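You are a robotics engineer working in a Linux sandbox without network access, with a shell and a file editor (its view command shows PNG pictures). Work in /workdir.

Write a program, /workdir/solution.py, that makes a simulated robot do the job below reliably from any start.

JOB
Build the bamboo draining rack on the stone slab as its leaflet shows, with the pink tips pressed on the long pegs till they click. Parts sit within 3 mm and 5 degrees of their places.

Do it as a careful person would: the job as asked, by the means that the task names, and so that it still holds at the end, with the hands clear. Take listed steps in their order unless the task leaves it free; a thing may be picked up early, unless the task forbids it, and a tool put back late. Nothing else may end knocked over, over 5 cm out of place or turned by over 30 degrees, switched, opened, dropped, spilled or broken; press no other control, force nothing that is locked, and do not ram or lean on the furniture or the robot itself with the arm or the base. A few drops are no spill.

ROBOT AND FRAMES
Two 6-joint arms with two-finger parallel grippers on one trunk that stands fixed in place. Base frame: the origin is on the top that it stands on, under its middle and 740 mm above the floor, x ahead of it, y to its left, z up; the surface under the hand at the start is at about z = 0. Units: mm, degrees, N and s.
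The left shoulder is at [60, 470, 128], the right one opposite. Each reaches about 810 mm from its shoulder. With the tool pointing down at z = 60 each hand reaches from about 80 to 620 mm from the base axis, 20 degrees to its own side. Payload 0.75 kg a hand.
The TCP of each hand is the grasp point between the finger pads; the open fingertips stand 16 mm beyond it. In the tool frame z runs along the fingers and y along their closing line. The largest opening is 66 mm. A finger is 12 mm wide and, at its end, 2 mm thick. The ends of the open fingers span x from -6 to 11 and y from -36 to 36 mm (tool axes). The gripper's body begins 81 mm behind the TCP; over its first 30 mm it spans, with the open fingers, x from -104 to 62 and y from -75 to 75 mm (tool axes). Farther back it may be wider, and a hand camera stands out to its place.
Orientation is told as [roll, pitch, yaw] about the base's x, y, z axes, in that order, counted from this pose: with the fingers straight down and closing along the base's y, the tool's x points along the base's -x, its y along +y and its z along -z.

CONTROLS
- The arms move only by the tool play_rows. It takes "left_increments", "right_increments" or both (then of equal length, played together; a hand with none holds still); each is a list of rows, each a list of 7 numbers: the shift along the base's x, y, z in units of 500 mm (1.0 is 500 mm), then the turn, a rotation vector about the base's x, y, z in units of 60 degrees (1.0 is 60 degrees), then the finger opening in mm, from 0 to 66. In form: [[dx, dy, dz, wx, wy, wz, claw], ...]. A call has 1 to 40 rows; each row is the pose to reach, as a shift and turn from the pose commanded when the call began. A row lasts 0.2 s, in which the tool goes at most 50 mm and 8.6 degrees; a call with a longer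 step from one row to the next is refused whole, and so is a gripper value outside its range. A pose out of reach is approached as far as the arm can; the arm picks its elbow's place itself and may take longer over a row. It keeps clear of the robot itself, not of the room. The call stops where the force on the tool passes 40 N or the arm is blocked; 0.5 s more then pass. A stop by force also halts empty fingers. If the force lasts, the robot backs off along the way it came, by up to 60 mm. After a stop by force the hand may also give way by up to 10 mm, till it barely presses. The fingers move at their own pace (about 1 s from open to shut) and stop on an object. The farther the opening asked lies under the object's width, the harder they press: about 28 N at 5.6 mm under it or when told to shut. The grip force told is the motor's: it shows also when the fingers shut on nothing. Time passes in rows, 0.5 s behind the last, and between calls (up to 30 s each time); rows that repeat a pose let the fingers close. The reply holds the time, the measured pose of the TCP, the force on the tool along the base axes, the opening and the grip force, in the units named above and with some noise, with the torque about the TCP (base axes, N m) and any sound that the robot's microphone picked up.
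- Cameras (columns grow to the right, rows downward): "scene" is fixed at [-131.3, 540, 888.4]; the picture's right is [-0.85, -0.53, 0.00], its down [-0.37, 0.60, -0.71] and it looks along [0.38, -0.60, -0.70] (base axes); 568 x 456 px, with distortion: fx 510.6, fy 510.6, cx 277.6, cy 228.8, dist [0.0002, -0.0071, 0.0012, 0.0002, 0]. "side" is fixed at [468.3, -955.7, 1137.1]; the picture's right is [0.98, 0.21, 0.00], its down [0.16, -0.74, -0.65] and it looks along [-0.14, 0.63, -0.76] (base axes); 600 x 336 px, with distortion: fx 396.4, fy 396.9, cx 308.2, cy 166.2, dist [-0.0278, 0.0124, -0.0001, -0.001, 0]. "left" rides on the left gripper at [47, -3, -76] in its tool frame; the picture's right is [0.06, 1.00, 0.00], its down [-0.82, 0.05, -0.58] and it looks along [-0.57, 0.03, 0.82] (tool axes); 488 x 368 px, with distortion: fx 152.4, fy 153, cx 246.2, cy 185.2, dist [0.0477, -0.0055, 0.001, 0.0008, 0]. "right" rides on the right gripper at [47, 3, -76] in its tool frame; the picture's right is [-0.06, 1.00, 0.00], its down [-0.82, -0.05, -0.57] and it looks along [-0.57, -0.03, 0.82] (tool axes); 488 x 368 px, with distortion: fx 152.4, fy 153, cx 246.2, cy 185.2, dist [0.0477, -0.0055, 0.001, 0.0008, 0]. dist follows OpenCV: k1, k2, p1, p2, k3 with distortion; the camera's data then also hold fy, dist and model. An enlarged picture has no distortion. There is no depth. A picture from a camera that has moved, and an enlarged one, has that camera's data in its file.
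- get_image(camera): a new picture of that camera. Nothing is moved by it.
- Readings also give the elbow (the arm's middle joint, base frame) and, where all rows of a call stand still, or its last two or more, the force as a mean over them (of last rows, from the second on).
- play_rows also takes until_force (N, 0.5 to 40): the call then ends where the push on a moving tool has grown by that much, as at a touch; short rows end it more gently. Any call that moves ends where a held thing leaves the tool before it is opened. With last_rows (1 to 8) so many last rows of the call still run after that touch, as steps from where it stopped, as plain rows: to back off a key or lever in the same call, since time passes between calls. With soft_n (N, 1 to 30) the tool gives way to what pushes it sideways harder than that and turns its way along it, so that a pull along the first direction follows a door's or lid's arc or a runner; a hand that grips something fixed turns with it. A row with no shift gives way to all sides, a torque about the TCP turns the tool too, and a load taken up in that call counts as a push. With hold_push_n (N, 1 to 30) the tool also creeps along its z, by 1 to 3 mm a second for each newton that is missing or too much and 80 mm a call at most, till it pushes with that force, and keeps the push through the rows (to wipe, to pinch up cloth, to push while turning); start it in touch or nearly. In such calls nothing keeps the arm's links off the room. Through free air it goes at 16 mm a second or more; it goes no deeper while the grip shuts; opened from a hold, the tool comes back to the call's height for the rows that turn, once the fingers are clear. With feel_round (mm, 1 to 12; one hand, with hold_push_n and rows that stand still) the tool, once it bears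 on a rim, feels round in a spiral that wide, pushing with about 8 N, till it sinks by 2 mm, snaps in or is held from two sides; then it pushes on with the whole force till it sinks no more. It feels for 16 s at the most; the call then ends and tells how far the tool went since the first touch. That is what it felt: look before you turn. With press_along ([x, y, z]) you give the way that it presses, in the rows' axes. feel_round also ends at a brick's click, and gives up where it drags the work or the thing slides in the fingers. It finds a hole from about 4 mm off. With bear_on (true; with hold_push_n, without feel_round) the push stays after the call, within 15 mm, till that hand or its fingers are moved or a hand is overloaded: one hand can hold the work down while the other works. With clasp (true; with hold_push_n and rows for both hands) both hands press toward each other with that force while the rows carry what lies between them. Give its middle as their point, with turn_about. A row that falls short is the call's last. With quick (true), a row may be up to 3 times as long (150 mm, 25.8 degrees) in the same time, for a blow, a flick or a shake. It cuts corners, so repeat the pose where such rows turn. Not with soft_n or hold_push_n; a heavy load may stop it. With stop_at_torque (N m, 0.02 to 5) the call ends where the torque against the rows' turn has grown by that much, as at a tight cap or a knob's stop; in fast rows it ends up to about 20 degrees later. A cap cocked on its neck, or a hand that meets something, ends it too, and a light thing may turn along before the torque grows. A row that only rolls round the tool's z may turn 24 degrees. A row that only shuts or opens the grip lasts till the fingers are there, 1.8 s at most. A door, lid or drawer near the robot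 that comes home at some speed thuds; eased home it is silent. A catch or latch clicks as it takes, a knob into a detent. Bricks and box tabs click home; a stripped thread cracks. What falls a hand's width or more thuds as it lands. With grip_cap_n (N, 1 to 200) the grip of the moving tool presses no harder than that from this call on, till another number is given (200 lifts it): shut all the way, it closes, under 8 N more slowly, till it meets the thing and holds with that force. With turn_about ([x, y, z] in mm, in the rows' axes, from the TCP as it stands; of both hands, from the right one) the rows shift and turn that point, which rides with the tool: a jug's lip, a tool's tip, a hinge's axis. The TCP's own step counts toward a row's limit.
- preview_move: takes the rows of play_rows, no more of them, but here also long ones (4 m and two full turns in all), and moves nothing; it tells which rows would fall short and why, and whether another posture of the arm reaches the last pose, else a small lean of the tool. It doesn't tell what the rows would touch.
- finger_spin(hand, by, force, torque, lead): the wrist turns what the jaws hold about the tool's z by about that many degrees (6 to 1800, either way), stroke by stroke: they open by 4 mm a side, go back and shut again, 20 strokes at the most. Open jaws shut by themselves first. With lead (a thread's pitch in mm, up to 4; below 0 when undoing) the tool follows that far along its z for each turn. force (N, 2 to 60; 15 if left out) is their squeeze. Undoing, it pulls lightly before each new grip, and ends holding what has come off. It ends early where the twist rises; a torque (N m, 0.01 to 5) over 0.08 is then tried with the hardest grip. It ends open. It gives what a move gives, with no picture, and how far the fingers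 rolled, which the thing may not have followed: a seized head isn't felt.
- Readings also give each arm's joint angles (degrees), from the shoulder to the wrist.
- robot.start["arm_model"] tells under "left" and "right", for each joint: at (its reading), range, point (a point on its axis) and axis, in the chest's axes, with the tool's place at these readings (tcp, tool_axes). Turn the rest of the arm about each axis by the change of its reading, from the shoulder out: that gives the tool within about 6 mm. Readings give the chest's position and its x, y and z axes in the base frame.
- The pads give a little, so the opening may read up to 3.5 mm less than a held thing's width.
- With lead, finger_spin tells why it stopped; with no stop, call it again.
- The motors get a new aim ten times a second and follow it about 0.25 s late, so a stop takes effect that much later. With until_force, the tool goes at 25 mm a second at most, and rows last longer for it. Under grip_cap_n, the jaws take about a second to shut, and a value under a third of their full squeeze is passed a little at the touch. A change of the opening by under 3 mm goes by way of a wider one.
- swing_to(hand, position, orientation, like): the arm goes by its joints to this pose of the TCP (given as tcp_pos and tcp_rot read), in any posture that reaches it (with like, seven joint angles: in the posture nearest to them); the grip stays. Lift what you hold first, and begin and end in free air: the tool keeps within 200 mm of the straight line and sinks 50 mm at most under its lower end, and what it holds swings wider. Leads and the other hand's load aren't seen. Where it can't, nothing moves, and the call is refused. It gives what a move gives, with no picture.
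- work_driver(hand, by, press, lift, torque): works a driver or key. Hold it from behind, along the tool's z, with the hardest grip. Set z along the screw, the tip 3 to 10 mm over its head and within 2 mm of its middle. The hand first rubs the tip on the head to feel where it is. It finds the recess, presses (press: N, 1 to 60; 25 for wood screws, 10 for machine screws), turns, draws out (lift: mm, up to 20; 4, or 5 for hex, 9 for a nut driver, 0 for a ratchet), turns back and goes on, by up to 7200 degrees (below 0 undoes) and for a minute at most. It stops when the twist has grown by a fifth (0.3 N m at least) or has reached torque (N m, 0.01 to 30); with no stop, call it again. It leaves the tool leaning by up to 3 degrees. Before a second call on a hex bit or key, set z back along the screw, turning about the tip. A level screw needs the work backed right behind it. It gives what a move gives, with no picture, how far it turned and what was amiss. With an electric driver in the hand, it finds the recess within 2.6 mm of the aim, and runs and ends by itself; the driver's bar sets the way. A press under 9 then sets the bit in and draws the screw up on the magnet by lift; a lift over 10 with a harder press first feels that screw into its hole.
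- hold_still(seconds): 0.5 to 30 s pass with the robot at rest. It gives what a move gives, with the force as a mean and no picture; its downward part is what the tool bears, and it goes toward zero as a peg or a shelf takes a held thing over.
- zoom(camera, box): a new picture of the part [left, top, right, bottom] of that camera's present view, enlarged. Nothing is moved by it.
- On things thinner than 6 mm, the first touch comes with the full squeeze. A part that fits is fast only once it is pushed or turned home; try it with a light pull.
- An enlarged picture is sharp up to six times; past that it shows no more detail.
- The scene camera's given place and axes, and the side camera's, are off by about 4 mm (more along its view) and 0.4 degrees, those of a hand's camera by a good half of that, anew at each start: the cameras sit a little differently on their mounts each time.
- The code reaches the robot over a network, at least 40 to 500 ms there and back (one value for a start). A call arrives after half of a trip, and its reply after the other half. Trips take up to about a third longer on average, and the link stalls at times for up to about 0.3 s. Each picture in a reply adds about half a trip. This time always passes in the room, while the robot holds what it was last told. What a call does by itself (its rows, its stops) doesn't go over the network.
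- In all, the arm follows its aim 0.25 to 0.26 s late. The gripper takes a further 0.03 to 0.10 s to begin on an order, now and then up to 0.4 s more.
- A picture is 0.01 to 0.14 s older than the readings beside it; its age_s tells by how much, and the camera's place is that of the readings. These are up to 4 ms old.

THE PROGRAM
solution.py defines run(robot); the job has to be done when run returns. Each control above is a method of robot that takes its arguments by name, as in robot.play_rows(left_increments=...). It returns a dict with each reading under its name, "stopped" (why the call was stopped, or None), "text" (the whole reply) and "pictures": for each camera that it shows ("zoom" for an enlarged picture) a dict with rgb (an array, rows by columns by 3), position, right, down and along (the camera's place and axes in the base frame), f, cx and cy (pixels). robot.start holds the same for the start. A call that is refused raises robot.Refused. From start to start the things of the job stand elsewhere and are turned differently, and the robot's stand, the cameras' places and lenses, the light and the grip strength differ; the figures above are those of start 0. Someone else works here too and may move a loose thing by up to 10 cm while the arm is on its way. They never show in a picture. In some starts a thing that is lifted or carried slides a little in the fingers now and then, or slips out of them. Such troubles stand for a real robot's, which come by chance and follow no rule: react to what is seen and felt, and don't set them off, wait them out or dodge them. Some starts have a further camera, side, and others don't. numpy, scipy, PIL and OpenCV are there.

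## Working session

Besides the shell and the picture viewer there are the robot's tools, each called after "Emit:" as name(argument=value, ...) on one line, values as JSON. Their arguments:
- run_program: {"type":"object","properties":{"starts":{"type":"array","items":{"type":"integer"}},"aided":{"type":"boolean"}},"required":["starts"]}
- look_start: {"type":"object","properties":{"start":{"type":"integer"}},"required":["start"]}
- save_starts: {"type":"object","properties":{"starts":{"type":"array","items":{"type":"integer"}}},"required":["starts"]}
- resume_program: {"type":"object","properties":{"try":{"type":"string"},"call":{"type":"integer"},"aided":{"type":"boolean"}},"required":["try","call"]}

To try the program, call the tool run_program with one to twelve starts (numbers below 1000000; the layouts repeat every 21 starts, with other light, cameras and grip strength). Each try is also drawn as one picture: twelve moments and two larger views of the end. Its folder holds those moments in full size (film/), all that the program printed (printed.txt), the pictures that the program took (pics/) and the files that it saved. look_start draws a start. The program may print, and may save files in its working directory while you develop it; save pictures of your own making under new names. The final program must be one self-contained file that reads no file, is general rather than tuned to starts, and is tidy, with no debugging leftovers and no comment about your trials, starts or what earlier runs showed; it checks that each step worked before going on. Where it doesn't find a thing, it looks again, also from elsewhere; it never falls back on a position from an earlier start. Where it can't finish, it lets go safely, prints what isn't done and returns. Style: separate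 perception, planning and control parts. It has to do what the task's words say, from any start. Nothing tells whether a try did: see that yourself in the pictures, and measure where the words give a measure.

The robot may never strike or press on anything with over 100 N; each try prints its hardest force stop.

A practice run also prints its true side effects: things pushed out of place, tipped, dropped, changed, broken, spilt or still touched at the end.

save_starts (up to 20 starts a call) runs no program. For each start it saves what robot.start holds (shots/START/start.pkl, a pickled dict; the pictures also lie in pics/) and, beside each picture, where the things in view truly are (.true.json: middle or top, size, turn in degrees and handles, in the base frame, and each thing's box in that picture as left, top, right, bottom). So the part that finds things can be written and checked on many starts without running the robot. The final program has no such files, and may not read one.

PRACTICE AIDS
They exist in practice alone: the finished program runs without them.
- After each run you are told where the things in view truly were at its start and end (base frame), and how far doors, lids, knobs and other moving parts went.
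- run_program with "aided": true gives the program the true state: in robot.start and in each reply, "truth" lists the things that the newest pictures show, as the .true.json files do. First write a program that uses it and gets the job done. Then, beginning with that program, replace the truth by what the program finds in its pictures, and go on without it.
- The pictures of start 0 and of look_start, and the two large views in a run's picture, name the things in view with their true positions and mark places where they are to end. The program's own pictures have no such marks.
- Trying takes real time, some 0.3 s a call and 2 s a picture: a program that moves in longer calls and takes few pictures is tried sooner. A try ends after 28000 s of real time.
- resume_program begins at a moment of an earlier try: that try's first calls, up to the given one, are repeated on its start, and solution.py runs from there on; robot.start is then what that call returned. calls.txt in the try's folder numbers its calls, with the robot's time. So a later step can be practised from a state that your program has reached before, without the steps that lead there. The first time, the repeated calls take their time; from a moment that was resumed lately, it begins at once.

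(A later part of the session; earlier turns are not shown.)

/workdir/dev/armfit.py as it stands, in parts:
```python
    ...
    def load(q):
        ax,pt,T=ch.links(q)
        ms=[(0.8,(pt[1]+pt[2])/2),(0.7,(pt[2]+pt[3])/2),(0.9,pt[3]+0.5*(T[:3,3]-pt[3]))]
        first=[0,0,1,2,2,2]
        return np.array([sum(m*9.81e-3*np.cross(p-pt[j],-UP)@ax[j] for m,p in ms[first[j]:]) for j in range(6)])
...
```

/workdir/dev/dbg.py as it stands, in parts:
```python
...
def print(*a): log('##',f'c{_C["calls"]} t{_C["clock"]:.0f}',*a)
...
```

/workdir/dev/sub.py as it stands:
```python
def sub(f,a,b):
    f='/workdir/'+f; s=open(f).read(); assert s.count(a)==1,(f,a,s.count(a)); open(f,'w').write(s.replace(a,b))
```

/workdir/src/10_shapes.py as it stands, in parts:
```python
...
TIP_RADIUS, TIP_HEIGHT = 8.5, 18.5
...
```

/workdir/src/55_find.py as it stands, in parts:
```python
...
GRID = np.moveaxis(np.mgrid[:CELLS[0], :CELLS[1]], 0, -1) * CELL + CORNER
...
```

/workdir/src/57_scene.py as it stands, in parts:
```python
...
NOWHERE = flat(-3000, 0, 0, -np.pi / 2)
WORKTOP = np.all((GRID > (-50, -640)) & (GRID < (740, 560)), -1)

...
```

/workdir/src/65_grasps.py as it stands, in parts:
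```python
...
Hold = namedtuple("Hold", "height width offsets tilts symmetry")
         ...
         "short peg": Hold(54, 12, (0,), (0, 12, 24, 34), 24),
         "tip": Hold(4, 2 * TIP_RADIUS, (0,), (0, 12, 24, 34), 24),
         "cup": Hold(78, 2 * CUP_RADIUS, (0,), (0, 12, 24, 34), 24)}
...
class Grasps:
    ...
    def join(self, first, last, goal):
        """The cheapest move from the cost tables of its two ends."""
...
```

```bash
cd /workdir; cat src/40_belief.py src/50_eyes.py; cat dev/dbg.py dev/x6.py dev/dry.py
```

```text
# ======================================================================== perception: the filter

class Node:
    """Something with an uncertain pose on its parent, or in the base frame if it has none."""

    size = 6

    def __init__(self, value, parent=None):
        self.value, self.parent, self.span = value, parent, None

    def pose(self):
        return self.value if self.parent is None else self.parent.pose() @ self.value

    def shifted(self, value, change):
        return value @ from_twist(change)

    def jacobian(self, count):
        result = np.zeros((6, count)) if self.parent is None else self.parent.jacobian(count)
        result[:, self.span] = adjoint(self.pose())
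        return result


class Thing(Node):
    def __init__(self, kind, value, parent=None):
        super().__init__(value, parent)
        self.kind, self.shape = kind, SHAPES[kind]
        self.built = self.astray = False


class Linkage(Node):
    """An arm's true tool pose from its read one, by the errors of its stand, its joints' zeros and their sag."""

    size = 15
    SIGMA = np.r_[spread(1.0, 0.15), np.array([0.4, 0.8, 0.8, 1.5, 1.5, 2.5, 0.06, 0.15, 0.25]) * DEG]

    def __init__(self, chain, read):
        super().__init__(np.r_[np.zeros(14), 0.45 * DEG])
        self.chain = chain
        self.stand_at(chain.joints(read))

    def stand_at(self, q):
        self.q, self.effect = q, self.effect_at(q)

    def effect_at(self, q):
        return np.c_[np.eye(6), np.diag(self.chain.weights(q))[:, (1, 2, 4)]]

    def stand(self):
        foot = pose(self.chain.shoulder)
        return foot @ from_twist(self.value[:6]) @ inverse(foot)

    def pose(self):
        return self.stand() @ self.chain.tool(self.q + self.effect @ self.value[6:])

    def tool_at(self, q):
        return self.stand() @ self.chain.tool(q + self.effect_at(q) @ self.value[6:])

    def joints_for(self, tool):
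        """The joint readings at which the tool truly has this pose."""
        q = self.chain.joints(inverse(self.stand()) @ tool)
        return q - self.effect_at(q) @ self.value[6:]

    def shifted(self, value, change):
        return value + change

    def jacobian(self, count):
        result = np.zeros((6, count))
        result[:, self.span] = np.c_[adjoint(pose(self.chain.shoulder)), self.chain.twists(self.q) @ self.effect]
        return result


class Belief:
    """All uncertain poses with their joint covariance, corrected by the edges seen in pictures."""

    def __init__(self):
        self.nodes, self.things, self.cov = [], [], np.zeros((0, 0))
        self.random = np.random.default_rng(0)

    def add(self, node, sigma):
        start = len(self.cov)
        node.span = slice(start, start + node.size)
        self.cov = np.pad(self.cov, (0, node.size))
        self.cov[node.span, node.span] = np.diag(np.square(sigma))
        self.nodes.append(node)
        if isinstance(node, Thing):
            self.things.append(node)
        return node

    def remove(self, thing):
        keep = np.r_[:thing.span.start, thing.span.stop:len(self.cov)]
        self.cov = self.cov[np.ix_(keep, keep)]
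        self.nodes.remove(thing)
        self.things.remove(thing)
        for node in self.nodes:
            if node.span.start > thing.span.start:
                node.span = slice(node.span.start - thing.size, node.span.stop - thing.size)

    def loosen(self, node, sigma, about=None):
        """Adds doubt to a pose; sigma is in the node's own axes or in those of the frame `about`."""
        change = np.eye(6) if about is None else adjoint(inverse(node.pose()) @ about)
        self.cov[node.span, node.span] += change @ np.diag(np.square(sigma)) @ change.T

    def fade(self, node, share, sigma):
        """Lets a small, changing error keep only a share of its value and take up new doubt."""
        node.value = from_twist(share * to_twist(node.value))
        self.cov[node.span, :] *= share
        self.cov[:, node.span] *= share
        self.loosen(node, np.sqrt(1 - share ** 2) * sigma)

    def put(self, node, parent, value, sigma, about=None):
        """Gives a node a new parent and pose, and forgets what was known of the old one."""
        node.parent, node.value = parent, value
        self.cov[node.span, :] = self.cov[:, node.span] = 0
        self.loosen(node, sigma, about)

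    def doubt(self, node, other, frame):
        """Standard deviations of one node's pose against another's, in the axes of a frame."""
        rows = adjoint(inverse(frame)) @ (node.jacobian(len(self.cov)) - other.jacobian(len(self.cov)))
        return np.sqrt(np.abs(np.diag(rows @ self.cov @ rows.T)))

    def snapshot(self):
        return [(node, node.parent, node.value) for node in self.nodes], self.cov.copy()

    def restore(self, snapshot):
        for node, parent, value in snapshot[0]:
            node.parent, node.value = parent, value
        self.cov = snapshot[1].copy()

    def shift(self, snapshot, change):
        for node, _, value in snapshot[0]:
            node.value = node.shifted(value, change[node.span])

    def measure(self, rows, misses, sigma):
        """A linear measurement: rows times the change of the state should equal the misses."""
        gain = self.cov @ rows.T @ np.linalg.inv(rows @ self.cov @ rows.T + np.diag(np.square(sigma)))
        self.shift(self.snapshot(), gain @ misses)
        self.cov = self.cov - gain @ rows @ self.cov

    def tie(self, thing, camera, shift, angle):
        """Notes that a thing lies about where the camera is believed to see it, wherever the camera truly is."""
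        where = thing.pose()[:3, 3]
        motion = adjoint(pose(-where)) @ (thing.jacobian(len(self.cov)) - camera.jacobian(len(self.cov)))
        across = np.linalg.svd((where - camera.pose()[:3, 3])[None])[2][1:]
        self.measure(np.vstack([across @ motion[:3], motion[5]]), np.zeros(3), (shift, shift, angle * DEG))

    def edges(self, picture, camera, wanted):
        placed = [(thing.shape, thing.pose()) for thing in self.things]
        indices = [self.things.index(thing) for thing in wanted]
        edges = Edges(picture, camera.pose(), placed, indices)
        slot = np.zeros(len(placed), int)
        slot[indices] = np.arange(len(indices))
        edges.slot = slot[edges.owner]
        return edges

    def relative(self, camera, wanted, edges):
        """Rows for the things' motions against the camera, and the pixels' motions by those."""
        count = len(self.cov)
        links = np.vstack([thing.jacobian(count) for thing in wanted]) - np.tile(camera.jacobian(count), (len(wanted), 1))
        motion = np.zeros((len(edges), 2, len(wanted), 6))
        motion[np.arange(len(edges)), :, edges.slot] = edges.motion()
        return links, motion.reshape(len(edges), 2, -1)

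    def coarse(self, edges, links, motion):
        """Searches the likely range of the state for the change that lays the edges on the picture's."""
        rows = self.random.permutation(len(edges))[:260]
        moves = motion[rows].reshape(2 * len(rows), -1) @ links
        gain = self.cov @ moves.T
        power, modes = np.linalg.eigh(moves @ gain)
        reach = np.sqrt(np.maximum(power[::-1][:8], 1e-9) / len(rows))
        count = max(1, np.count_nonzero(reach > 1.2))
        modes, reach = modes[:, ::-1][:, :count], reach[:count]
        moves = (modes * reach * np.sqrt(len(rows))).astype(np.float32)
        normal = edges.normal[rows]
        weight = 1 / (0.15 + np.mean((normal @ normal.T) ** 8, 1))
        trials = self.random.normal(size=(int(np.clip(12 * reach[0] * reach[min(1, count - 1)], 200, 1500)), count)) * 1.3
        trials[0] = 0
        widths = np.geomspace(max(reach[0] / 3, 2), 1.2, 6)
        for width in widths:
            pixels = edges.pixels[rows].astype(np.float32) + (trials.astype(np.float32) @ moves.T).reshape(len(trials), -1, 2)
            score = edges.nearness(rows, pixels, width) @ weight / weight.sum() - 0.004 * np.sum(trials ** 2, 1)
            best = trials[np.argsort(-score)[:20]]
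            jitter = self.random.normal(size=(260, count)) * np.minimum(0.7 * width / reach, 0.7)
            trials = np.vstack([best, np.repeat(best, 13, 0) + jitter * self.random.uniform(0.3, 1.3, (260, 1))])
        return gain @ (modes @ (best[0] / (reach * np.sqrt(len(rows)))))

    def fit(self, picture, camera, wanted):
        """Corrects the state by one picture; returns the last edges and which of them were met."""
        prior, change, window = self.snapshot(), np.zeros(len(self.cov)), None
        for stage in range(4):
            edges = self.edges(picture, camera, wanted)
            if len(edges) < 6:
                self.restore(prior)
                return edges, np.zeros(len(edges), bool)
            links, motion = self.relative(camera, wanted, edges)
            rows = np.einsum("ni,nij->nj", edges.normal, motion)
            gain = self.cov @ links.T
            inner = links @ gain
            doubt = np.sqrt(np.abs(np.sum(rows @ inner * rows, 1)))
            if stage == 0 and np.percentile(doubt, 80) > 2.5:
                change = self.coarse(edges, links, motion)
                self.shift(prior, change)
                continue
            window = 4.0 if window is None else 1.5
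            offsets, strengths = edges.search(3 * window)
            base = rows @ (links @ change)
            moved, index = np.zeros(len(edges)), np.arange(len(edges))
            for step in range(4):
                gate = np.hypot(np.minimum(doubt, window * 0.55 ** step), 1.8 * edges.noise)
                merit = strengths / (1 + ((offsets - moved[:, None]) / gate[:, None]) ** 2) ** 2
                pick = merit.argmax(1)
                miss = offsets[index, pick]
                weight = merit[index, pick] / 0.8 * edges.share / (edges.noise ** 2 + 0.1 * gate ** 2)
                information = rows.T @ (rows * weight[:, None])
                solver = np.linalg.inv(np.eye(len(inner)) + information @ inner)
                change = gain @ (solver @ (rows.T @ (weight * (miss + base))))
                moved = rows @ (links @ change) - base
            self.shift(prior, change)
            if window < 2 and np.percentile(np.abs(moved), 90) < 0.8:
                break
        self.cov = self.cov - gain @ solver @ information @ gain.T
        self.cov = (self.cov + self.cov.T) / 2
        met = np.any((strengths > 0) & (np.abs(offsets - moved[:, None]) < 0.4 + 2.2 * edges.noise[:, None]), 1)
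        return edges, met

    @staticmethod
    def support(edges, met, slot):
        """The share of a thing's edges that were met, in the worst direction of the picture."""
        own = edges.slot == slot
        normal = edges.normal[own]
        whole = normal.T @ normal + 2 * np.eye(2)
        part = normal[met[own]].T @ normal[met[own]] + 2 * np.mean(met[own]) * np.eye(2)
        return float(np.min(np.linalg.eigvals(np.linalg.solve(whole, part)).real))

    def observe(self, picture, camera, wanted):
        """Fits a picture, leaving out things that aren't where believed; returns each one's support."""
        prior, result = self.snapshot(), {}
        while wanted:
            edges, met = self.fit(picture, camera, wanted)
            counts = np.bincount(edges.slot, minlength=len(wanted))
            found = {thing: self.support(edges, met, i) for i, thing in enumerate(wanted) if counts[i] >= 8}
            result.update(found)
            amiss = [thing for thing, value in found.items() if value < 0.3]
            if found and not amiss:
                break
            self.restore(prior)
            wanted = [thing for thing in found if thing not in amiss]
        return result

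# ======================================================================== perception: cameras

# A finger's outline as its hand's camera sees it, in tool axes, with y counted from the pad.
FINGER = np.array([(-27.3, 7.2, -56.7), (-1.1, -0.25, 14.6), (9.1, -0.1, 15.15), (19.4, 28.8, -42.2),
                   (24.5, 31.5, -42.5), (23.5, 32.5, -49), (21.3, 32, -54.6), (19, 28, -59.7), (5, 52, -75),
                   (-18, 52, -84), (-18, 6, -75)])
FINGERTIP_X, FINGERTIP_Z, WIDE_OPEN = 4.0, 15.2, 66.0


def finger_outline(opening, side):
    return FINGER * (1, side, 1) + (0, side * opening / 2, 0)


class Eye:
    """A camera that stands fixed in the room."""

    def __init__(self, robot, belief, name, parent=None):
        self.robot, self.belief, self.name = robot, belief, name
        self.wide = Picture(robot.start["pictures"][name])
        self.node = self.mount(parent)

    def mount(self, parent):
        return self.belief.add(Node(self.wide.told), spread((3, 3, 6), 0.4))

    def stance(self):
        """What it takes, besides the calibration, to tell later where the camera is now."""
        return None

    def camera_at(self, stance):
        return self.node.pose()

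    def stand_at(self, stance):
        pass

    @contextmanager
    def back_at(self, stance):
        """Lets a picture be fitted that was taken with the camera elsewhere."""
        now = self.stance()
        self.stand_at(stance)
        yield
        self.stand_at(now)

    def pixels(self, points):
        seen = carry(inverse(self.node.pose()), points)
        return self.wide.project(seen[seen[:, 2] > 10])

    def box_round(self, points, most):
        """The part of the view that holds the points, enlarged by no more than `most`; None for all of it."""
        pixels, size = self.pixels(points), self.wide.size
        if not len(pixels):
            return None
        low, high = np.clip(pixels.min(0) - 6, 0, size), np.clip(pixels.max(0) + 6, 0, size)
        half = size / 2 * max(np.max((high - low) / size), 1 / most)
        if half[0] > 0.42 * size[0]:
            return None
        middle = np.clip((low + high) / 2, half, size - half)
        return [int(round(v)) for v in np.r_[middle - half, middle + half]]

    def shot(self, box=None):
        if box is None:
            return Picture(self.robot.get_image(camera=self.name)["pictures"][self.name])
        return Picture(self.robot.zoom(camera=self.name, box=box)["pictures"]["zoom"])

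    def observe(self, picture, things):
        return self.belief.observe(picture, self.node, list(things))


class HandEye(Eye):
    """The camera on a gripper, with the filter's nodes for that arm's true pose."""

    SLACK = spread(0.35, 0.08)

    def __init__(self, robot, belief, name, chain, read):
        self.linkage = belief.add(Linkage(chain, read), Linkage.SIGMA)
        self.hand = belief.add(Node(np.eye(4), self.linkage), self.SLACK)
        self.read, self.opening, self.readings = read, robot.start[name + "_grip_width"], 1
        super().__init__(robot, belief, name, self.hand)

    def mount(self, parent):
        self.told = inverse(self.read) @ self.wide.told
        return self.belief.add(Node(self.told, parent), spread((1.3, 1.3, 3.5), 0.3))

    def stance(self):
        return self.linkage.q
< truncated lines 333-350 >
..._twist(inverse(self.read @ self.told) @ picture.told)
        self.told = self.told @ from_twist(np.clip(drift, -spread(0.4, 0.15), spread(0.4, 0.15)) / self.readings)
        self.linkage.stand_at(self.linkage.chain.joints(picture.told @ inverse(self.told)))
        self.hide_fingers(picture)
        return picture

    def hide_fingers(self, picture):
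        to_camera, steps = inverse(self.node.value), np.linspace(0, 1, 4, endpoint=False)[:, None, None]
        for side in (-1, 1):
            corners = finger_outline(self.opening, side)
            outline = (corners + steps * (np.roll(corners, -1, 0) - corners)).transpose(1, 0, 2).reshape(-1, 3)
            pixels = np.clip(picture.project(carry(to_camera, outline)), -9000, 9000)
            cv2.fillPoly(picture.hidden, [np.rint(pixels).astype(np.int32)], 1)
        picture.hidden[max(0, int(picture.centre[1] + 0.95 * picture.focal[1])):] = 1
        margin = 2 * int(1.5 + picture.focal[0] / 130) + 1
        picture.hidden = cv2.dilate(picture.hidden, np.ones((margin, margin), np.uint8))

    def fingertip_edges(self, picture, side):
        """Points on a fingertip's outline in camera axes, their pixels and outward normals."""
        corners = carry(inverse(self.node.value), finger_outline(WIDE_OPEN, side))
        points, normals = [], []
        for first, shares in enumerate((np.linspace(0.65, 0.98, 12), np.linspace(0.15, 0.85, 6), np.linspace(0.05, 0.5, 12))):
            points.append(corners[first] + shares[:, None] * (corners[first + 1] - corners[first]))
            along = unit(np.diff(picture.project(points[-1][[0, -1]]), axis=0))[0]
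            normals.append(np.tile(side * np.array([along[1], -along[0]]), (len(shares), 1)))
        return np.vstack(points), np.vstack(normals)

    def calibrate(self):
        """Corrects the camera's mount by the outlines of the wide open fingertips; True if they were made out."""
        corners = np.vstack([finger_outline(WIDE_OPEN, side)[1:3] for side in (-1, 1)])
        picture = self.shot(self.box_round(carry(self.hand.pose(), corners * (3, 1.4, 1)), 3))
        level, rows, misses = picture.tones[..., 0].copy(), [], []
        shifts = np.mgrid[-22:23, -22:23].reshape(2, -1).T
        across = np.arange(-3, 3.1, 0.25)
        for side in (-1, 1):
            points, normals = self.fingertip_edges(picture, side)
            pixels, slopes = picture.slopes(points)
            outer, inner = (Picture.sample(level, pixels + shifts[:, None] + s * normals) for s in (1.5, -1.5))
            shift = shifts[np.argmax(np.minimum(outer - inner, 0.3).sum(1))]
            line = (pixels + shift)[:, None] + across[:, None] * normals[:, None]
            rise = np.diff(Picture.sample(picture.smooth.mean(2), line), axis=1)
            weight = np.maximum(rise, 0) ** 2 + 1e-9
            clear = (rise.sum(1) > 35) & np.all((pixels + shift > 4) & (pixels + shift < picture.size - 5), 1)
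            if min(part.sum() for part in np.split(clear, (12, 18))) < 3:
                return False
            slope = np.einsum("ni,nij->nj", normals, slopes)
            rows.append(-np.c_[slope, np.cross(points, slope)][clear])
            misses.append((normals @ shift + weight @ (across[1:] - 0.125) / weight.sum(1))[clear])
        rows, misses = np.vstack(rows), np.concatenate(misses)
        rest = misses - rows @ np.linalg.lstsq(rows, misses, rcond=None)[0]
        if np.percentile(np.abs(rest), 80) > 0.6:
            return False
        full = np.zeros((len(rows), len(self.belief.cov)))
        full[:, self.node.span] = rows
        self.belief.measure(full, misses, np.hypot(1.5, 5 * rest))
        return True



import pickle,os,time,traceback,io
np.set_printoptions(precision=2,suppress=True,linewidth=170)
_LOG=open('log.txt','w',buffering=1); _N=[0]; _C={'calls':0,'clock':0,'truth':None,'B':None}
def log(*a): print(*a,file=_LOG)
def tw(T): return to_twist(T)/spread(1,1)
def truth_of(things):
    out=[];pegs=[]
    for t in things:
        n=t['name'];c=t['centre'];y=t['yaw']*DEG
        kind={'drip slab':'slab','notched rail':'rail','cross bar':'bar','cup plate':'plate','chopstick cup':'cup','peg tip':'tip'}.get(n,n)
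        if kind not in SHAPES: continue
        if kind in('bar','plate'): y+=np.pi/2
        out.append([kind,flat(c[0],c[1],t['foot_top_z'][0],y)])
        if 'peg' in kind: pegs.append((c[0],c[1],y))
    if len(pegs)==8:
        m=np.mean(pegs,0); out.append(['holder',flat(m[0],m[1],0,m[2]+np.pi/2)])
    return out
_STD=('clock','left','right','chest')
class Count:
    def __init__(s,r): s.r=r; s.start=r.start; s.Refused=r.Refused
    def __getattr__(s,n):
        def f(**k):
            r=getattr(s.r,n)(**k); _C['calls']+=1; _C['clock']=r.get('clock',_C['clock'])
            if r.get('truth') and n!='play_rows': _C['truth']=r['truth']
            if n in('play_rows','swing_to'):
                extra=[l for l in r['text'].split('\n') if l and not l.startswith(_STD)]
                if extra or r['stopped']: log('   !!',_C['calls'],r['stopped'],extra)
            return r
        return f
_obs=Eye.observe
def _observe(self,picture,things,*a,**k):
    things=list(things); t=time.process_time(); r=_obs(self,picture,things,*a,**k); t=time.process_time()-t
    _N[0]=_C['calls']; k=1.3
    im=cv2.resize(picture.rgb,None,fx=k,fy=k,interpolation=cv2.INTER_CUBIC)
    m=cv2.resize(picture.hidden,None,fx=k,fy=k,interpolation=cv2.INTER_NEAREST)>0
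    im[m,2]=np.minimum(im[m,2].astype(int)+60,255)
    things=[x for x in things if x in self.belief.things]
    e=self.belief.edges(picture,self.node,things) if things else []
    if len(e):
        off,st=e.search(4); met=np.any((st>0)&(np.abs(off)<.4+2.2*e.noise[:,None]),1)
        for px,ok in zip(e.pixels,met): cv2.circle(im,tuple((((px+.5)*k-.5)*16).astype(int)),16,(0,255,0) if ok else (255,0,0),-1,cv2.LINE_AA,4)
    cv2.putText(im,str(_N[0]),(4,im.shape[0]-8),0,.6,(255,255,0))
    os.makedirs('ov',exist_ok=True); cv2.imwrite(f'ov/{_N[0]:03}.jpg',im[...,::-1])
    short={'long peg':'L','short peg':'S'}
    log(f'    look {_N[0]} {self.name[0]} f{picture.focal[0]:.0f} {t:.1f}s',' '.join(f'{short.get(x.kind,x.kind[:2])}{min(9,int(v*10))}' for x,v in r.items()))
    return r
Eye.observe=_observe
def _true_err(thing):
    if not _C['truth']: return ''
    c=carry(thing.pose(),thing.shape.middle); best=None
    for t in _C['truth']:
        if {'drip slab':'slab','notched rail':'rail','cross bar':'bar','cup plate':'plate','chopstick cup':'cup','peg tip':'tip'}.get(t['name'],t['name'])==thing.kind:
            d=np.array(t['centre'][:2])-c[:2]
            if best is None or np.hypot(*d)<np.hypot(*best[0]): best=(d,t['foot_top_z'])
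    return '' if best is None else f'true-belief {best[0]} z{best[1]}'
def _state():
    b=_C['B']; arm=b.busy
    if arm is None: return ''
    s=f'w{arm.width():.1f} F{np.round(arm.force())}'
    if arm.held and _C.get('seat'): s+=f' err{tw(inverse(_C["seat"].pose())@arm.held.pose())}'
    else: s+=f' off{(arm.tool()[:3,3]-arm.tool_at(arm.aim)[:3,3])}'
    return s
def _wrap(cls,name,before=None,after=None):
    raw=cls.__dict__[name]; static=isinstance(raw,staticmethod); f=raw.__func__ if static else raw
    def g(*a,**k):
        if before: before(*a,**k)
        r=f(*a,**k)
        if after: after(r,*a,**k)
        return r
    setattr(cls,name,staticmethod(g) if static else g)
def _mv(m): return f'{m.arm.side} {m.thing.kind} at {m.thing.pose()[:3,3].round()} cost {m.cost:.1f} tilt {np.arccos(-m.grasp[2,2])/DEG:.0f} yaw {yaw_of(m.thing.pose()@m.grasp@pose(rotation=TOOL_DOWN))/DEG:.0f} spin {m.spin/DEG:.0f}'
_wrap(Builder,'pick',lambda s,m:(_C.update(seat=None),log(f'PICK c{_C["calls"]} t{_C["clock"]:.0f}',_mv(m))),lambda r,s,m:log('  held',tw(m.thing.value@m.grasp),_state()))
_wrap(Builder,'insert',lambda s,a,seat:(_C.update(seat=seat),log(' INSERT',seat.frame[:3,3],f'stretch {a.chain.stretch(a.tool()):.2f}',_state())),lambda r,*a:log('  inserted',r,_state()))
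_wrap(Builder,'release',None,lambda r,*a:log('  released'))
_wrap(Builder,'set_down',lambda s,a,f:log(' SETDOWN',f.frame[:3,3],yaw_of(f.frame)/DEG))
_wrap(Builder,'lower',None,lambda r,arm,g,a,b,p:log(f'   lower {b}',_state()))
_wrap(Builder,'feel_round',None,lambda r,*a:log('   feel',_state()))
_wrap(Arm,'glide',None,lambda r,*a,**k:log('   glide',_state()))
def _played(r,arm,j):
    if _C.get('pressing'): log('   press',_state(),(arm.aim-arm.linkage.q)/DEG)
_wrap(Arm,'play',None,_played)
_wrap(Builder,'press',lambda *a:_C.update(pressing=1),lambda *a:_C.update(pressing=0))
_put=Belief.put
def _put2(self,node,parent,value,*a,**k):
    if parent is not None and node.parent is parent and isinstance(parent,Thing): log('  RESULT',node.kind,tw(inverse(value)@node.value),_true_err(node))
    _put(self,node,parent,value,*a,**k)
Belief.put=_put2
class _P(pickle.Pickler):
    def persistent_id(s,o):
        if isinstance(o,Count): return ('robot',0)
        if isinstance(o,np.ndarray) and o.ndim==3 and o.size>3e5: return ('none',0)
        if isinstance(o,Shape): return ('shape',[k for k,v in SHAPES.items() if v is o][0])
        if isinstance(o,type) and globals().get(o.__name__) is o: return ('cls',o.__name__)
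class _U(pickle.Unpickler):
    def persistent_load(s,p): return {'none':lambda:None,'robot':lambda:s.robot,'shape':lambda:SHAPES[p[1]],'cls':lambda:globals()[p[1]]}[p[0]]()
def checkpoint(b,*a):
    os.makedirs('ck',exist_ok=True)
    for e in [a.eye for a in b.arms]+b.eyes: e.wide.maps={}
    for arm in b.arms: arm.reply={k:v for k,v in arm.reply.items() if k!='pictures'}
    with open(f'ck/{_C["calls"]}.pkl','wb') as f: _P(f).dump(b)
    log(f'== checkpoint {_C["calls"]} {a[0]}')
def restore(robot,run,n):
    u=_U(open(f'/workdir/runs/{run}/ck/{n}.pkl','rb')); u.robot=robot; _C['calls']=n; return u.load()
_wrap(Builder,'advance',checkpoint)
_wrap(Scene,'merit',None,lambda r,s,root,f,v:log('   merit',root.kind,f[:2,3],r))
_wrap(Builder,'seek',lambda s,t:log('SEEK',t.kind,t.pose()[:3,3],_truths(t.kind)),lambda r,s,t:log(' FOUND',t.pose()[:3,3]))
def _surveyed(r,b):
    log('SURVEYED missing',b.scene.missing(COUNTS)); im=cv2.applyColorMap(np.clip(b.planner.terrain().grown[0],0,255).astype(np.uint8),cv2.COLORMAP_JET); cv2.imwrite('terrain.png',im[::-1,::-1])
_wrap(Builder,'survey',None,_surveyed)

_NAMES={'slab':'drip slab','rail':'notched rail','bar':'cross bar','plate':'cup plate','cup':'chopstick cup','tip':'peg tip','holder':'short peg'}
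def _truths(kind): return [(t['centre'],t['yaw'],t['tilt']) for t in _C['truth'] or [] if t['name']==_NAMES.get(kind,kind)]
_print=print
def print(*a): log('##',f'c{_C["calls"]} t{_C["clock"]:.0f}',*a)
_wrap(Builder,'recover',lambda s:log('  recover',_state()))
_wrap(Arm,'reaches',None,lambda r,s,t:r or log('   BARRED',s.side,t[:3,3]))
def summary(b): _print('open:',{k:sum(s.part is None for s in b.seats.get(k,[None]*0)) if k in b.seats else '-' for k in ORDER if k not in b.seats or any(s.part is None for s in b.seats[k])},_C['calls'],round(_C['clock']))

RESUME=None
def run(robot):
    robot=Count(robot)
    try:
        if RESUME: b=_C['B']=restore(robot,*RESUME)
        else: b=_C['B']=Builder(robot); b.survey()
        b.build()
    except Exception: log(traceback.format_exc()); _print(traceback.format_exc()[-100:])
    summary(b)
exec(open('/workdir/dev/lib.py').read())
def layout(k):
    f=f'/workdir/dev/cache/{k}.pkl'
    if not os.path.exists(f):
        Vs=[]; st={}
        def each(B,arm,pic):
            sc=st.setdefault('s',Scene(B)); v=sc.view(arm.eye,pic); Vs.append(v); sc.discover(LARGE,[v])
        B,arms,cal=replay(k,each); sc=st['s']; sc.review(Vs)
        for kind in SMALL:
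            for fr in find(kind,Vs,WORKTOP)[:COUNTS[kind]]: B.add(Thing(kind,fr),spread([2,2,.01],.01))
        eyes=[Eye(arms['right'].robot,B,n) for n in ('scene','side') if n in arms['right'].robot.start['pictures']]
        H=carve(Vs+[sc.view(e,e.wide) for e in eyes],B.things)
        pickle.dump(([(t.kind,t.value,B.things.index(t.parent) if t.parent else None) for t in B.things],H),open(f,'wb'))
    return pickle.load(open(f,'rb'))
class Fake:
    class Refused(Exception): pass
    def __init__(s,k):
        s.start=pickle.load(open(f'/workdir/shots/{k}/start.pkl','rb')); s.cmd={a:reading(s.start,a) for a in('left','right')}; s.w={'left':66,'right':66}; s.rows=0; s.calls=0; s.worst=[]
    def reply(s):
        r={'stopped':None,'text':''}; s.calls+=1
        for a in s.b.arms:
            q=a.chain.joints(s.cmd[a.side]); T=a.chain.tool(q+0.14*DEG*a.chain.weights(q))
            r.update({a.side+'_tcp_pos':T[:3,3],a.side+'_tcp_rot':Rotation.from_matrix(T[:3,:3]@TOOL_DOWN).as_euler('xyz',degrees=True),a.side+'_grip_width':s.w[a.side],a.side+'_joint angles':[0]*7,a.side+'_wrist_force':[0,0,0]})
            if a.held and a.held.kind=='tip': r['text']='snap'
        return r
    def play_rows(s,**k):
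        (n,rows),=k.items(); side=n.split('_')[0]; c=s.cmd[side]; last=c; arm=[a for a in s.b.arms if a.side==side][0]; assert len(rows)<=40
        for r in rows:
            T=pose(c[:3,3]+np.array(r[:3])*500,turn(np.array(r[3:6])*60*DEG)@c[:3,:3]); d=to_twist(inverse(last)@T); last=T
            if np.linalg.norm(d[:3])>50 or np.linalg.norm(d[3:])>8.6*DEG: raise s.Refused(str(d))
            q=arm.chain.joints(T)
            if arm.chain.stretch(T)>.99 or arm.chain.margin(q)<0 or abs(q[4])<8*DEG: s.worst.append(f'{s.tag}:s{arm.chain.stretch(T):.3f} m{arm.chain.margin(q)/DEG:.0f} w{q[4]/DEG:.0f}')
        s.cmd[side]=T; s.rows+=len(rows); s.w[side]=rows[-1][6] or s.width-1; return s.reply()
    def swing_to(s,hand,position,orientation,like): s.cmd[hand]=reading({'a_tcp_pos':position,'a_tcp_rot':orientation},'a'); return s.reply()
    def preview_move(s,**k): assert len(list(k.values())[0])<=40; return {}
Scene.look=lambda s,eye,points=None:{t:.9 for t in s.belief.things}
_pick,_place,_route=Builder.pick,Builder.place,route
def pick(b,m): r.width=HOLDS[m.thing.kind].width; r.tag=m.thing.kind; _pick(b,m)
def place(b,m):
    out.append(f'{m.thing.kind[0] if m.thing.kind!=place.k else ""}{":" if m.thing.kind!=place.k else ""}{m.arm.side[0]}{"~"*(m.seat.base is None)}{m.cost:.0f}t{np.arccos(-m.grasp[2,2])/DEG:.0f}'); place.k=m.thing.kind; _place(b,m)
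def route(arm,terrain,points,goal):
    ts=_route(arm,terrain,points,goal); d=[terrain.depths(carry(t,points))[0] for t in ts]; top=max(t[2,3] for t in ts)
    bad=[x for x,t in zip(d,ts) if x>-3 and min(np.linalg.norm(t[:2,3]-e[:2,3]) for e in (ts[0],goal))>3]
    if bad: r.worst.append(f'{r.tag}:hit{max(bad):.0f}')
    return ts
Builder.pick,Builder.place=pick,place
for k in map(int,sys.argv[1:]):
    r=Fake(k); b=r.b=Builder(r); B=b.belief; things,b.scene.clutter=layout(k); out=[]; place.k=None; t0=time.time()
    for kind,v,p in things: B.add(Thing(kind,v,None if p is None else B.things[p]),spread(1,1))
    b.build()
    print(k,' '.join(out),f'{time.time()-t0:.0f}s rows{r.rows} calls{r.calls}',r.worst[:4])
```

```bash
cd /workdir; cat dev/lib.py | head -70; cat > /tmp/r.py <<'E'
import pickle,numpy as np
for k in range(20):
    th,H=pickle.load(open(f'/workdir/dev/cache/{k}.pkl','rb'))
    print(k,' '.join(f'{kind[:2]}({v[0,3]:.0f},{v[1,3]:.0f})' for kind,v,p in th if p is None and kind in('tip','cup','holder','slab','plate')))
E
python3 /tmp/r.py; free -m; nproc
```

```text
import os; os.environ['OMP_NUM_THREADS']='1'; os.environ['OPENBLAS_NUM_THREADS']='1'
import sys,json,glob,pickle,time,numpy as np,cv2
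from PIL import Image
for _f in sorted(glob.glob('/workdir/src/*.py')): exec(compile(open(_f).read(),_f,'exec'))
np.set_printoptions(precision=2,suppress=True,linewidth=170)
def rd(r,side): return pose(r[side+'_tcp_pos'],Rotation.from_euler('xyz',r[side+'_tcp_rot'],degrees=True).as_matrix()@TOOL_DOWN)
def sheet(ims,cols,f='/tmp/m.png'):
    h=max(i.shape[0] for i in ims);w=max(i.shape[1] for i in ims)
    W=np.zeros((h*((len(ims)+cols-1)//cols),w*cols,3),np.uint8)
    for j,i in enumerate(ims): W[j//cols*h:j//cols*h+i.shape[0],j%cols*w:j%cols*w+i.shape[1]]=i
    Image.fromarray(W).save(f)
def plot(series,f='/tmp/m.png',w=1500,h=150):
    ims=[]
    for name,ys in series:
        ys=[np.asarray(y,float) for y in ys]; lo=min(np.nanmin(y) for y in ys); hi=max(np.nanmax(y) for y in ys)+1e-9
        im=np.full((h,w,3),255,np.uint8); cv2.rectangle(im,(0,0),(w-1,h-1),(0,0,0))
        Y=lambda v:int(h-8-(v-lo)/(hi-lo)*(h-16))
        if lo<0<hi: cv2.line(im,(0,Y(0)),(w,Y(0)),(200,200,200))
        for y,c in zip(ys,[(0,0,255),(255,0,0),(0,160,0),(200,0,200),(0,170,170),(120,120,0)]):
            pts=[(int(10+i*(w-20)/max(1,len(y)-1)),Y(v)) for i,v in enumerate(y) if np.isfinite(v)]
            for a,b in zip(pts,pts[1:]): cv2.line(im,a,b,c,1,cv2.LINE_AA)
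            for a in pts: cv2.circle(im,a,2,c,-1)
        cv2.putText(im,f'{name} [{lo:.2f},{hi:.2f}]',(4,14),0,.5,(0,0,0)); ims.append(im)
    sheet(ims,1,f)
def truth(k):
    th={}
    for f in glob.glob(f'/workdir/shots/{k}/pics/*.true.json'):
        for t in json.load(open(f))['things']: th[(t['name'],tuple(t['centre']))]=t
    return truth_of(th.values())
def truth_of(things):
    out=[];pegs=[]
    for t in things:
        n=t['name'];c=t['centre'];y=t['yaw']*DEG
        kind={'drip slab':'slab','notched rail':'rail','cross bar':'bar','cup plate':'plate','chopstick cup':'cup','peg tip':'tip'}.get(n,n)
        if kind not in SHAPES: continue
        if kind in('bar','plate'): y+=np.pi/2
        out.append([kind,flat(c[0],c[1],t['foot_top_z'][0],y)])
        if 'peg' in kind: pegs.append((c[0],c[1],y))
    if len(pegs)==8:
        m=np.mean(pegs,0); out.append(['holder',flat(m[0],m[1],0,m[2]+np.pi/2)])
    return out
def overlay(belief,picture,camera,wanted=None,k=1.5,text=''):
    im=cv2.resize(picture.rgb,None,fx=k,fy=k,interpolation=cv2.INTER_CUBIC)
    m=cv2.resize(picture.hidden,None,fx=k,fy=k,interpolation=cv2.INTER_NEAREST)>0
    im[m,2]=np.minimum(im[m,2].astype(int)+60,255)
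    e=belief.edges(picture,camera,wanted or belief.things)
    if len(e):
        off,st=e.search(4); met=np.any((st>0)&(np.abs(off)<.4+2.2*e.noise[:,None]),1)
        for px,ok in zip(e.pixels,met): cv2.circle(im,tuple((((px+.5)*k-.5)*16).astype(int)),16,(0,255,0) if ok else (255,0,0),-1,cv2.LINE_AA,4)
    cv2.putText(im,text,(4,im.shape[0]-8),0,.5,(255,255,0))
    return im
def survey_log(k): return pickle.load(open(f'/workdir/runs/{"011" if k<10 else "012"}_start{k}/log.pkl','rb'))
class Replay:
    def __init__(s,start,log): s.start=start; s.log=log; s.i=0
    def next(s): s.i+=1; return s.log[s.i-1][2]
    def get_image(s,**k): return s.next()
    def zoom(s,**k): return s.next()
def replay(k,each):
    S,log=survey_log(k); rob=Replay(S,log); B=Belief(); arms={s:Arm(rob,B,s) for s in('right','left')}; cal=[]
    while rob.i<len(log):
        n,kw,r=log[rob.i]
        if n=='play_rows':
            side=list(kw)[0].split('_')[0]; rob.i+=1; arms[side].eye.follow(reading(r,side),r[side+'_grip_width'])
        elif n=='zoom': cal.append(arms[kw['camera']].eye.calibrate())
        else: a=arms[kw['camera']]; each(B,a,a.eye.shot())
    return B,arms,cal
def views(k):
    cams=pickle.load(open('/workdir/dev/views.pkl','rb'))[k]; out=[]
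    replay(k,lambda B,arm,pic:out.append(pic)); return list(zip(out,cams))
0 sl(293,-139) pl(520,212) ho(259,-388) cu(427,-514) ti(319,-500) ti(66,-258) ti(393,-400) ti(378,-360)
1 sl(293,-143) pl(423,140) ho(271,-378) cu(451,-377) ti(246,-484) ti(176,-305) ti(138,-110) ti(381,-359)
2 sl(274,-133) pl(453,125) ho(299,-363) cu(398,-482) ti(264,-479) ti(484,-361) ti(419,-339) ti(577,-454)
3 sl(139,-189) pl(460,126) ho(377,-374) cu(591,-441) ti(178,-443) ti(383,-462) ti(735,558) ti(519,-451)
4 sl(306,-132) pl(463,149) ho(254,-374) cu(384,-501) ti(321,-468) ti(184,-204) ti(613,-401) ti(732,558)
5 sl(298,-135) pl(453,87) ho(308,-383) cu(580,-445) ti(203,-450) ti(373,-478) ti(112,-221) ti(518,-394)
6 sl(303,-136) pl(540,193) ho(331,-390) cu(601,-431) ti(209,-343) ti(151,-116) ti(148,-170) ti(729,558)
7 sl(307,-135) pl(521,193) ho(330,-380) cu(97,-288) ti(362,-481) ti(185,-227) ti(464,-417) ti(568,-393)
8 sl(272,-123) pl(577,151) ho(274,-354) cu(255,-442) ti(352,-497) ti(133,-251) ti(467,-414) ti(453,-333)
9 sl(165,-106) pl(457,151) ho(225,-346) cu(406,-483) ti(186,-434) ti(297,-443) ti(362,-386) ti(483,-360)
10 sl(301,-130) pl(547,239) ho(285,-369) cu(444,-411) ti(202,-501) ti(299,-462) ti(63,-269) ti(529,-386)
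11 sl(311,-130) pl(454,147) ho(249,-371) cu(431,-390) ti(78,-355) ti(142,-219) ti(365,-395) ti(486,-420)
12 sl(303,-134) pl(457,126) ho(294,-382) cu(545,-438) ti(110,-340) ti(161,-312) ti(327,-472) ti(466,-338)
13 sl(311,-128) pl(523,166) ho(239,-358) cu(454,-362) ti(258,-450) ti(337,-449) ti(433,-462) ti(107,-146)
14 sl(318,-140) pl(524,163) ho(320,-406) cu(95,-220) ti(489,-410) ti(199,-245) ti(591,-375) ti(123,-291)
15 sl(299,-133) pl(503,176) ho(316,-397) cu(465,-360) ti(72,-354) ti(105,-265) ti(403,-325) ti(531,-456)
16 sl(302,-133) pl(516,192) ho(306,-408) cu(456,-363) ti(72,-309) ti(486,-438) ti(538,-468) ti(582,-375)
17 sl(303,-138) pl(530,155) ho(270,-366) cu(436,-369) ti(318,-497) ti(397,-456) ti(178,-156) ti(565,-403)
18 sl(279,-147) pl(505,148) ho(305,-365) cu(461,-450) ti(158,-307) ti(301,-447) ti(717,558) ti(565,-471)
19 sl(272,-134) pl(500,185) ho(312,-375) cu(460,-336) ti(270,-491) ti(330,-477) ti(399,-516) ti(594,-446)
               total        used        free      shared  buff/cache   available
Mem:            3987         346        3384          13         476        3640
Swap:              0           0           0
2
```

```bash
cd /workdir; cat > /tmp/r.py <<'E'
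import pickle,numpy as np,collections
d=collections.defaultdict(list)
for k in range(20):
    th,H=pickle.load(open(f'/workdir/dev/cache/{k}.pkl','rb'))
    for kind,v,p in th:
        if p is None: d[kind].append(v[:2,3])
for k,v in d.items(): print(k,np.min(v,0).round(),np.max(v,0).round())
E
python3 /tmp/r.py; cat dev/sub.py; cat dev/det.py
```

```text
slab [ 139. -189.] [ 318. -106.]
rail [ 386. -199.] [495. -17.]
plate [423.  87.] [577. 239.]
bar [  48. -175.] [476. 228.]
holder [ 225. -408.] [ 377. -346.]
cup [  95. -514.] [ 601. -220.]
tip [  63. -516.] [735. 558.]
def sub(f,a,b):
    f='/workdir/'+f; s=open(f).read(); assert s.count(a)==1,(f,a,s.count(a)); open(f,'w').write(s.replace(a,b))
exec(open('/workdir/dev/lib.py').read())
VERB='-v' in sys.argv
_m=Scene.merit
def merit(self,root,frame,views):
    r=_m(self,root,frame,views)
    if VERB: print('   ',len(Vs),root.kind,frame[:2,3],int(yaw_of(frame)/DEG),r)
    M.append((root.kind,frame[:2,3].copy(),r[0],r[1])); return r
Scene.merit=merit
ims=[]; PK=[]; _pk=peaks
def peaks(scores,*a,**k):
    r=_pk(scores,*a,**k); PK.append(scores[r]); return r
for k in [int(a) for a in sys.argv[1:] if a[0]!='-']:
    Vs=[]; st={}; M=[]; t0=time.time()
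    def each(B,arm,pic):
        sc=st.setdefault('s',Scene(B)); v=sc.view(arm.eye,pic); Vs.append(v); sc.discover(LARGE,[v])
    B,arms,cal=replay(k,each); sc=st['s']; t1=time.time(); miss1=sc.missing(LARGE)
    M.clear(); sc.review(Vs); good={}
    for kind in SMALL:
        fr=find(kind,Vs,WORKTOP); good[kind]=[f'{f[0,3]:.0f},{f[1,3]:.0f}:{s:.2f}' for f,s in zip(fr,PK[-1])]
        for f in fr[:COUNTS[kind]]: B.add(Thing(kind,f),spread([2,2,.01],.01))
    t2=time.time()
    eyes=[Eye(arms['right'].robot,B,n) for n in ('scene','side') if n in arms['right'].robot.start['pictures']]
    fixed=[sc.view(e,e.wide) for e in eyes]
    H=carve(Vs+fixed,B.things); t3=time.time()
    errs=[]
    for kind,F in truth(k):
        c=sc.of_kind(kind)
        if not c: errs.append((kind,999,0)); continue
        t=min(c,key=lambda t:np.linalg.norm(t.pose()[:2,3]-F[:2,3])); dy=wrap(yaw_of(t.pose())-yaw_of(F))
        if kind in('slab','bar','plate'): dy=wrap(2*dy)/2
        errs.append((kind,np.linalg.norm(t.pose()[:2,3]-F[:2,3]),0 if 'peg' in kind else abs(dy)/DEG))
    acc=lambda kind,p:any(np.linalg.norm(t.pose()[:2,3]-p)<25 for t in sc.of_kind(kind))
    fals={}; low=min(max([m for k2,p,m,_ in M if k2==t.kind and np.linalg.norm(t.pose()[:2,3]-p)<25] or [0]) for t in B.things if t.kind in LARGE)
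    for kind,p,m,_ in M:
        if not acc(kind,p): fals[kind]=max(fals.get(kind,0),round(m,2))
    print(k,'late',miss1,'missing',sc.missing(COUNTS),'err %.1f %.1f'%(max(e[1] for e in errs),max(e[2] for e in errs)),[e[0] for e in errs if e[1]>12 or e[2]>5],'low %.2f'%low,'false',{a:float(b) for a,b in fals.items()},' '.join(x.split(':')[1] for x in good['cup'][:2]),'|',' '.join(x.split(':')[1] for x in good['tip'][:5]),f'{t1-t0:.0f}+{t2-t1:.0f}+{t3-t2:.0f}s',flush=True)
    rgb=np.dstack([fused(Vs,lambda v:v.picture.rgb[...,c],10) for c in range(3)]); im=np.nan_to_num(rgb).astype(np.uint8).copy()
    h=cv2.applyColorMap(np.clip(H,0,255).astype(np.uint8),cv2.COLORMAP_JET)[...,::-1]; im[H>0]=(0.4*im+0.6*h)[H>0]
    for t in B.things:
        for s in solids_of(t): cv2.polylines(im,[cv2.convexHull(np.rint((s[:,1::-1]-CORNER[::-1])/CELL).astype(np.int32))],True,(255,255,255) if t.kind!='tip' else (255,0,255),1)
    im=im[50:340,30:440][::-1,::-1].copy(); cv2.putText(im,str(k),(5,20),0,.7,(255,255,0)); ims.append(im)
sheet(ims,4 if len(ims)>6 else 3 if len(ims)>2 else 2,'/tmp/m.png' if '-b' not in sys.argv else '/tmp/m2.png')
```

```bash
cd /workdir; python3 - <<'E'
exec(open('dev/sub.py').read())
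sub('src/57_scene.py','(GRID < (740, 560))','(GRID < (740, 480))')
sub('src/65_grasps.py','"tip": Hold(4, 2 * TIP_RADIUS, (0,), (0, 12, 24, 34), 24)','"tip": Hold(4, 2 * TIP_RADIUS, (0,), (0, 12, 24, 34, -20, -32), 24)')
E
rm dev/cache/{3,4,6,18}.pkl; (python3 dev/dry.py 3 4 5 9 10 > /tmp/a.txt 2>&1 &) ; /usr/bin/time -v python3 dev/dry.py 6 18 11 15 12 2>&1 | egrep "^[0-9]|Maxim|Error"; sleep 15; cat /tmp/a.txt
```

```text
(no output)
```

```bash
cd /workdir; python3 dev/dry.py 6 18 11 15 12 2>&1 | tail; cat /tmp/a.txt
```

```text
6 r:r1t0 r2t0 b:r0t0 l8t30 l3t15 l1t0 p:l~1t15 r0t0 l:r1t12 r0t12 r0t12 r0t0 t:r2t24 r2t12 r1t0 r2t0 s:r0t12 r0t12 r0t0 r0t0 c:r1t12 25s rows2843 calls320 []
18 r:r1t0 r1t0 b:r0t0 r4t30 l3t15 l1t0 p:l~2t15 r1t0 l:r0t12 r0t0 r0t0 r0t0 t:r2t12 r2t0 r2t0 r2t12 s:r0t12 r0t12 r0t0 r0t0 c:r0t0 24s rows2774 calls317 []
11 r:r6t0 r1t0 b:r0t0 r6t30 l3t15 l1t0 p:l~1t0 r0t0 l:r1t12 r0t12 r0t12 r0t0 t:r2t24 r2t12 r5t32 r15t0 s:r1t12 r1t12 r0t0 r1t12 c:r0t0 37s rows3051 calls324 []
15 r:r3t0 r1t0 b:r0t0 r2t0 l3t15 l1t0 p:l~1t0 r0t0 l:r1t12 r0t12 r0t12 r0t0 t:r2t12 r1t12 r3t24 r8t32 s:r0t12 r0t12 r0t0 r0t0 c:r0t0 29s rows2981 calls322 []
12 r:r3t0 r1t0 b:r0t0 r3t30 l3t15 l1t0 p:l~1t0 r0t0 l:r1t12 r0t12 r0t0 r0t0 t:r2t24 r2t12 r2t20 r3t0 s:r0t12 r0t12 r0t0 r0t0 c:r0t0 26s rows2916 calls320 []
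```

```bash
cd /workdir; python3 dev/dry.py 3 4 5 9 10 2>&1 | tail; cat /tmp/a.txt
```

```text
3 r:r2t15 r2t0 b:r0t0 r2t15 l5t30 r3t15 p:l~0t0 r0t0 l:r0t0 r0t0 r0t0 r0t0 t:r1t0 r2t12 r4t0 r6t32 s:r0t12 r0t12 r0t0 r0t0 c:r0t12 23s rows2995 calls322 []
4 r:r2t0 r1t0 b:r1t15 r5t30 l3t15 l1t0 p:l~1t0 r0t0 l:r1t12 r0t12 r0t12 r0t0 t:r2t24 r2t12 r7t32 r26t20 s:r1t12 r1t12 r0t0 r1t12 c:r0t0 25s rows2880 calls318 []
5 r:r1t0 r1t0 b:r2t30 r3t30 l3t15 l1t0 p:l~1t15 r0t0 l:r1t12 r0t12 r0t12 r0t0 t:r2t12 r2t12 r2t0 r37t20 s:r1t12 r0t12 r0t0 r0t0 c:r0t12 28s rows2823 calls317 []
9 r:r1t0 r1t15 b:r2t30 l2t0 l1t0 l1t0 p:l~1t0 r0t0 l:r0t12 r0t0 r1t0 r0t0 t:r2t0 r2t12 r2t0 r10t20 s:r1t12 r1t12 r0t0 r1t12 c:r0t0 26s rows2942 calls319 []
10 r:r1t0 r2t0 b:r0t0 r3t15 l3t15 l1t0 p:l~1t0 r0t0 l:r1t12 r0t12 r0t12 r0t0 t:r2t24 r4t0 r10t0 r27t24 s:r1t12 r0t12 r0t0 r0t0 c:r0t0 37s rows2938 calls322 []
3 r:r2t15 r2t0 b:r0t0 r2t15 l5t30 r3t15 p:l~0t0 r0t0 l:r0t0 r0t0 r0t0 r0t0 t:r1t0 r2t12 r4t0 r6t32 s:r0t12 r0t12 r0t0 r0t0 c:r0t12 28s rows2995 calls322 []
4 r:r2t0 r1t0 b:r1t15 r5t30 l3t15 l1t0 p:l~1t0 r0t0 l:r1t12 r0t12 r0t12 r0t0 t:r2t24 r2t12 r7t32 r26t20 s:r1t12 r1t12 r0t0 r1t12 c:r0t0 30s rows2880 calls318 []
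5 r:r1t0 r1t0 b:r2t30 r3t30 l3t15 l1t0 p:l~1t15 r0t0 l:r1t12 r0t12 r0t12 r0t0 t:r2t12 r2t12 r2t0 r37t20 s:r1t12 r0t12 r0t0 r0t0 c:r0t12 32s rows2823 calls317 []
9 r:r1t0 r1t15 b:r2t30 l2t0 l1t0 l1t0 p:l~1t0 r0t0 l:r0t12 r0t0 r1t0 r0t0 t:r2t0 r2t12 r2t0 r10t20 s:r1t12 r1t12 r0t0 r1t12 c:r0t0 39s rows2942 calls319 []
10 r:r1t0 r2t0 b:r0t0 r3t15 l3t15 l1t0 p:l~1t0 r0t0 l:r1t12 r0t12 r0t12 r0t0 t:r2t24 r4t0 r10t0 r27t24 s:r1t12 r0t12 r0t0 r0t0 c:r0t0 48s rows2938 calls322 []
```

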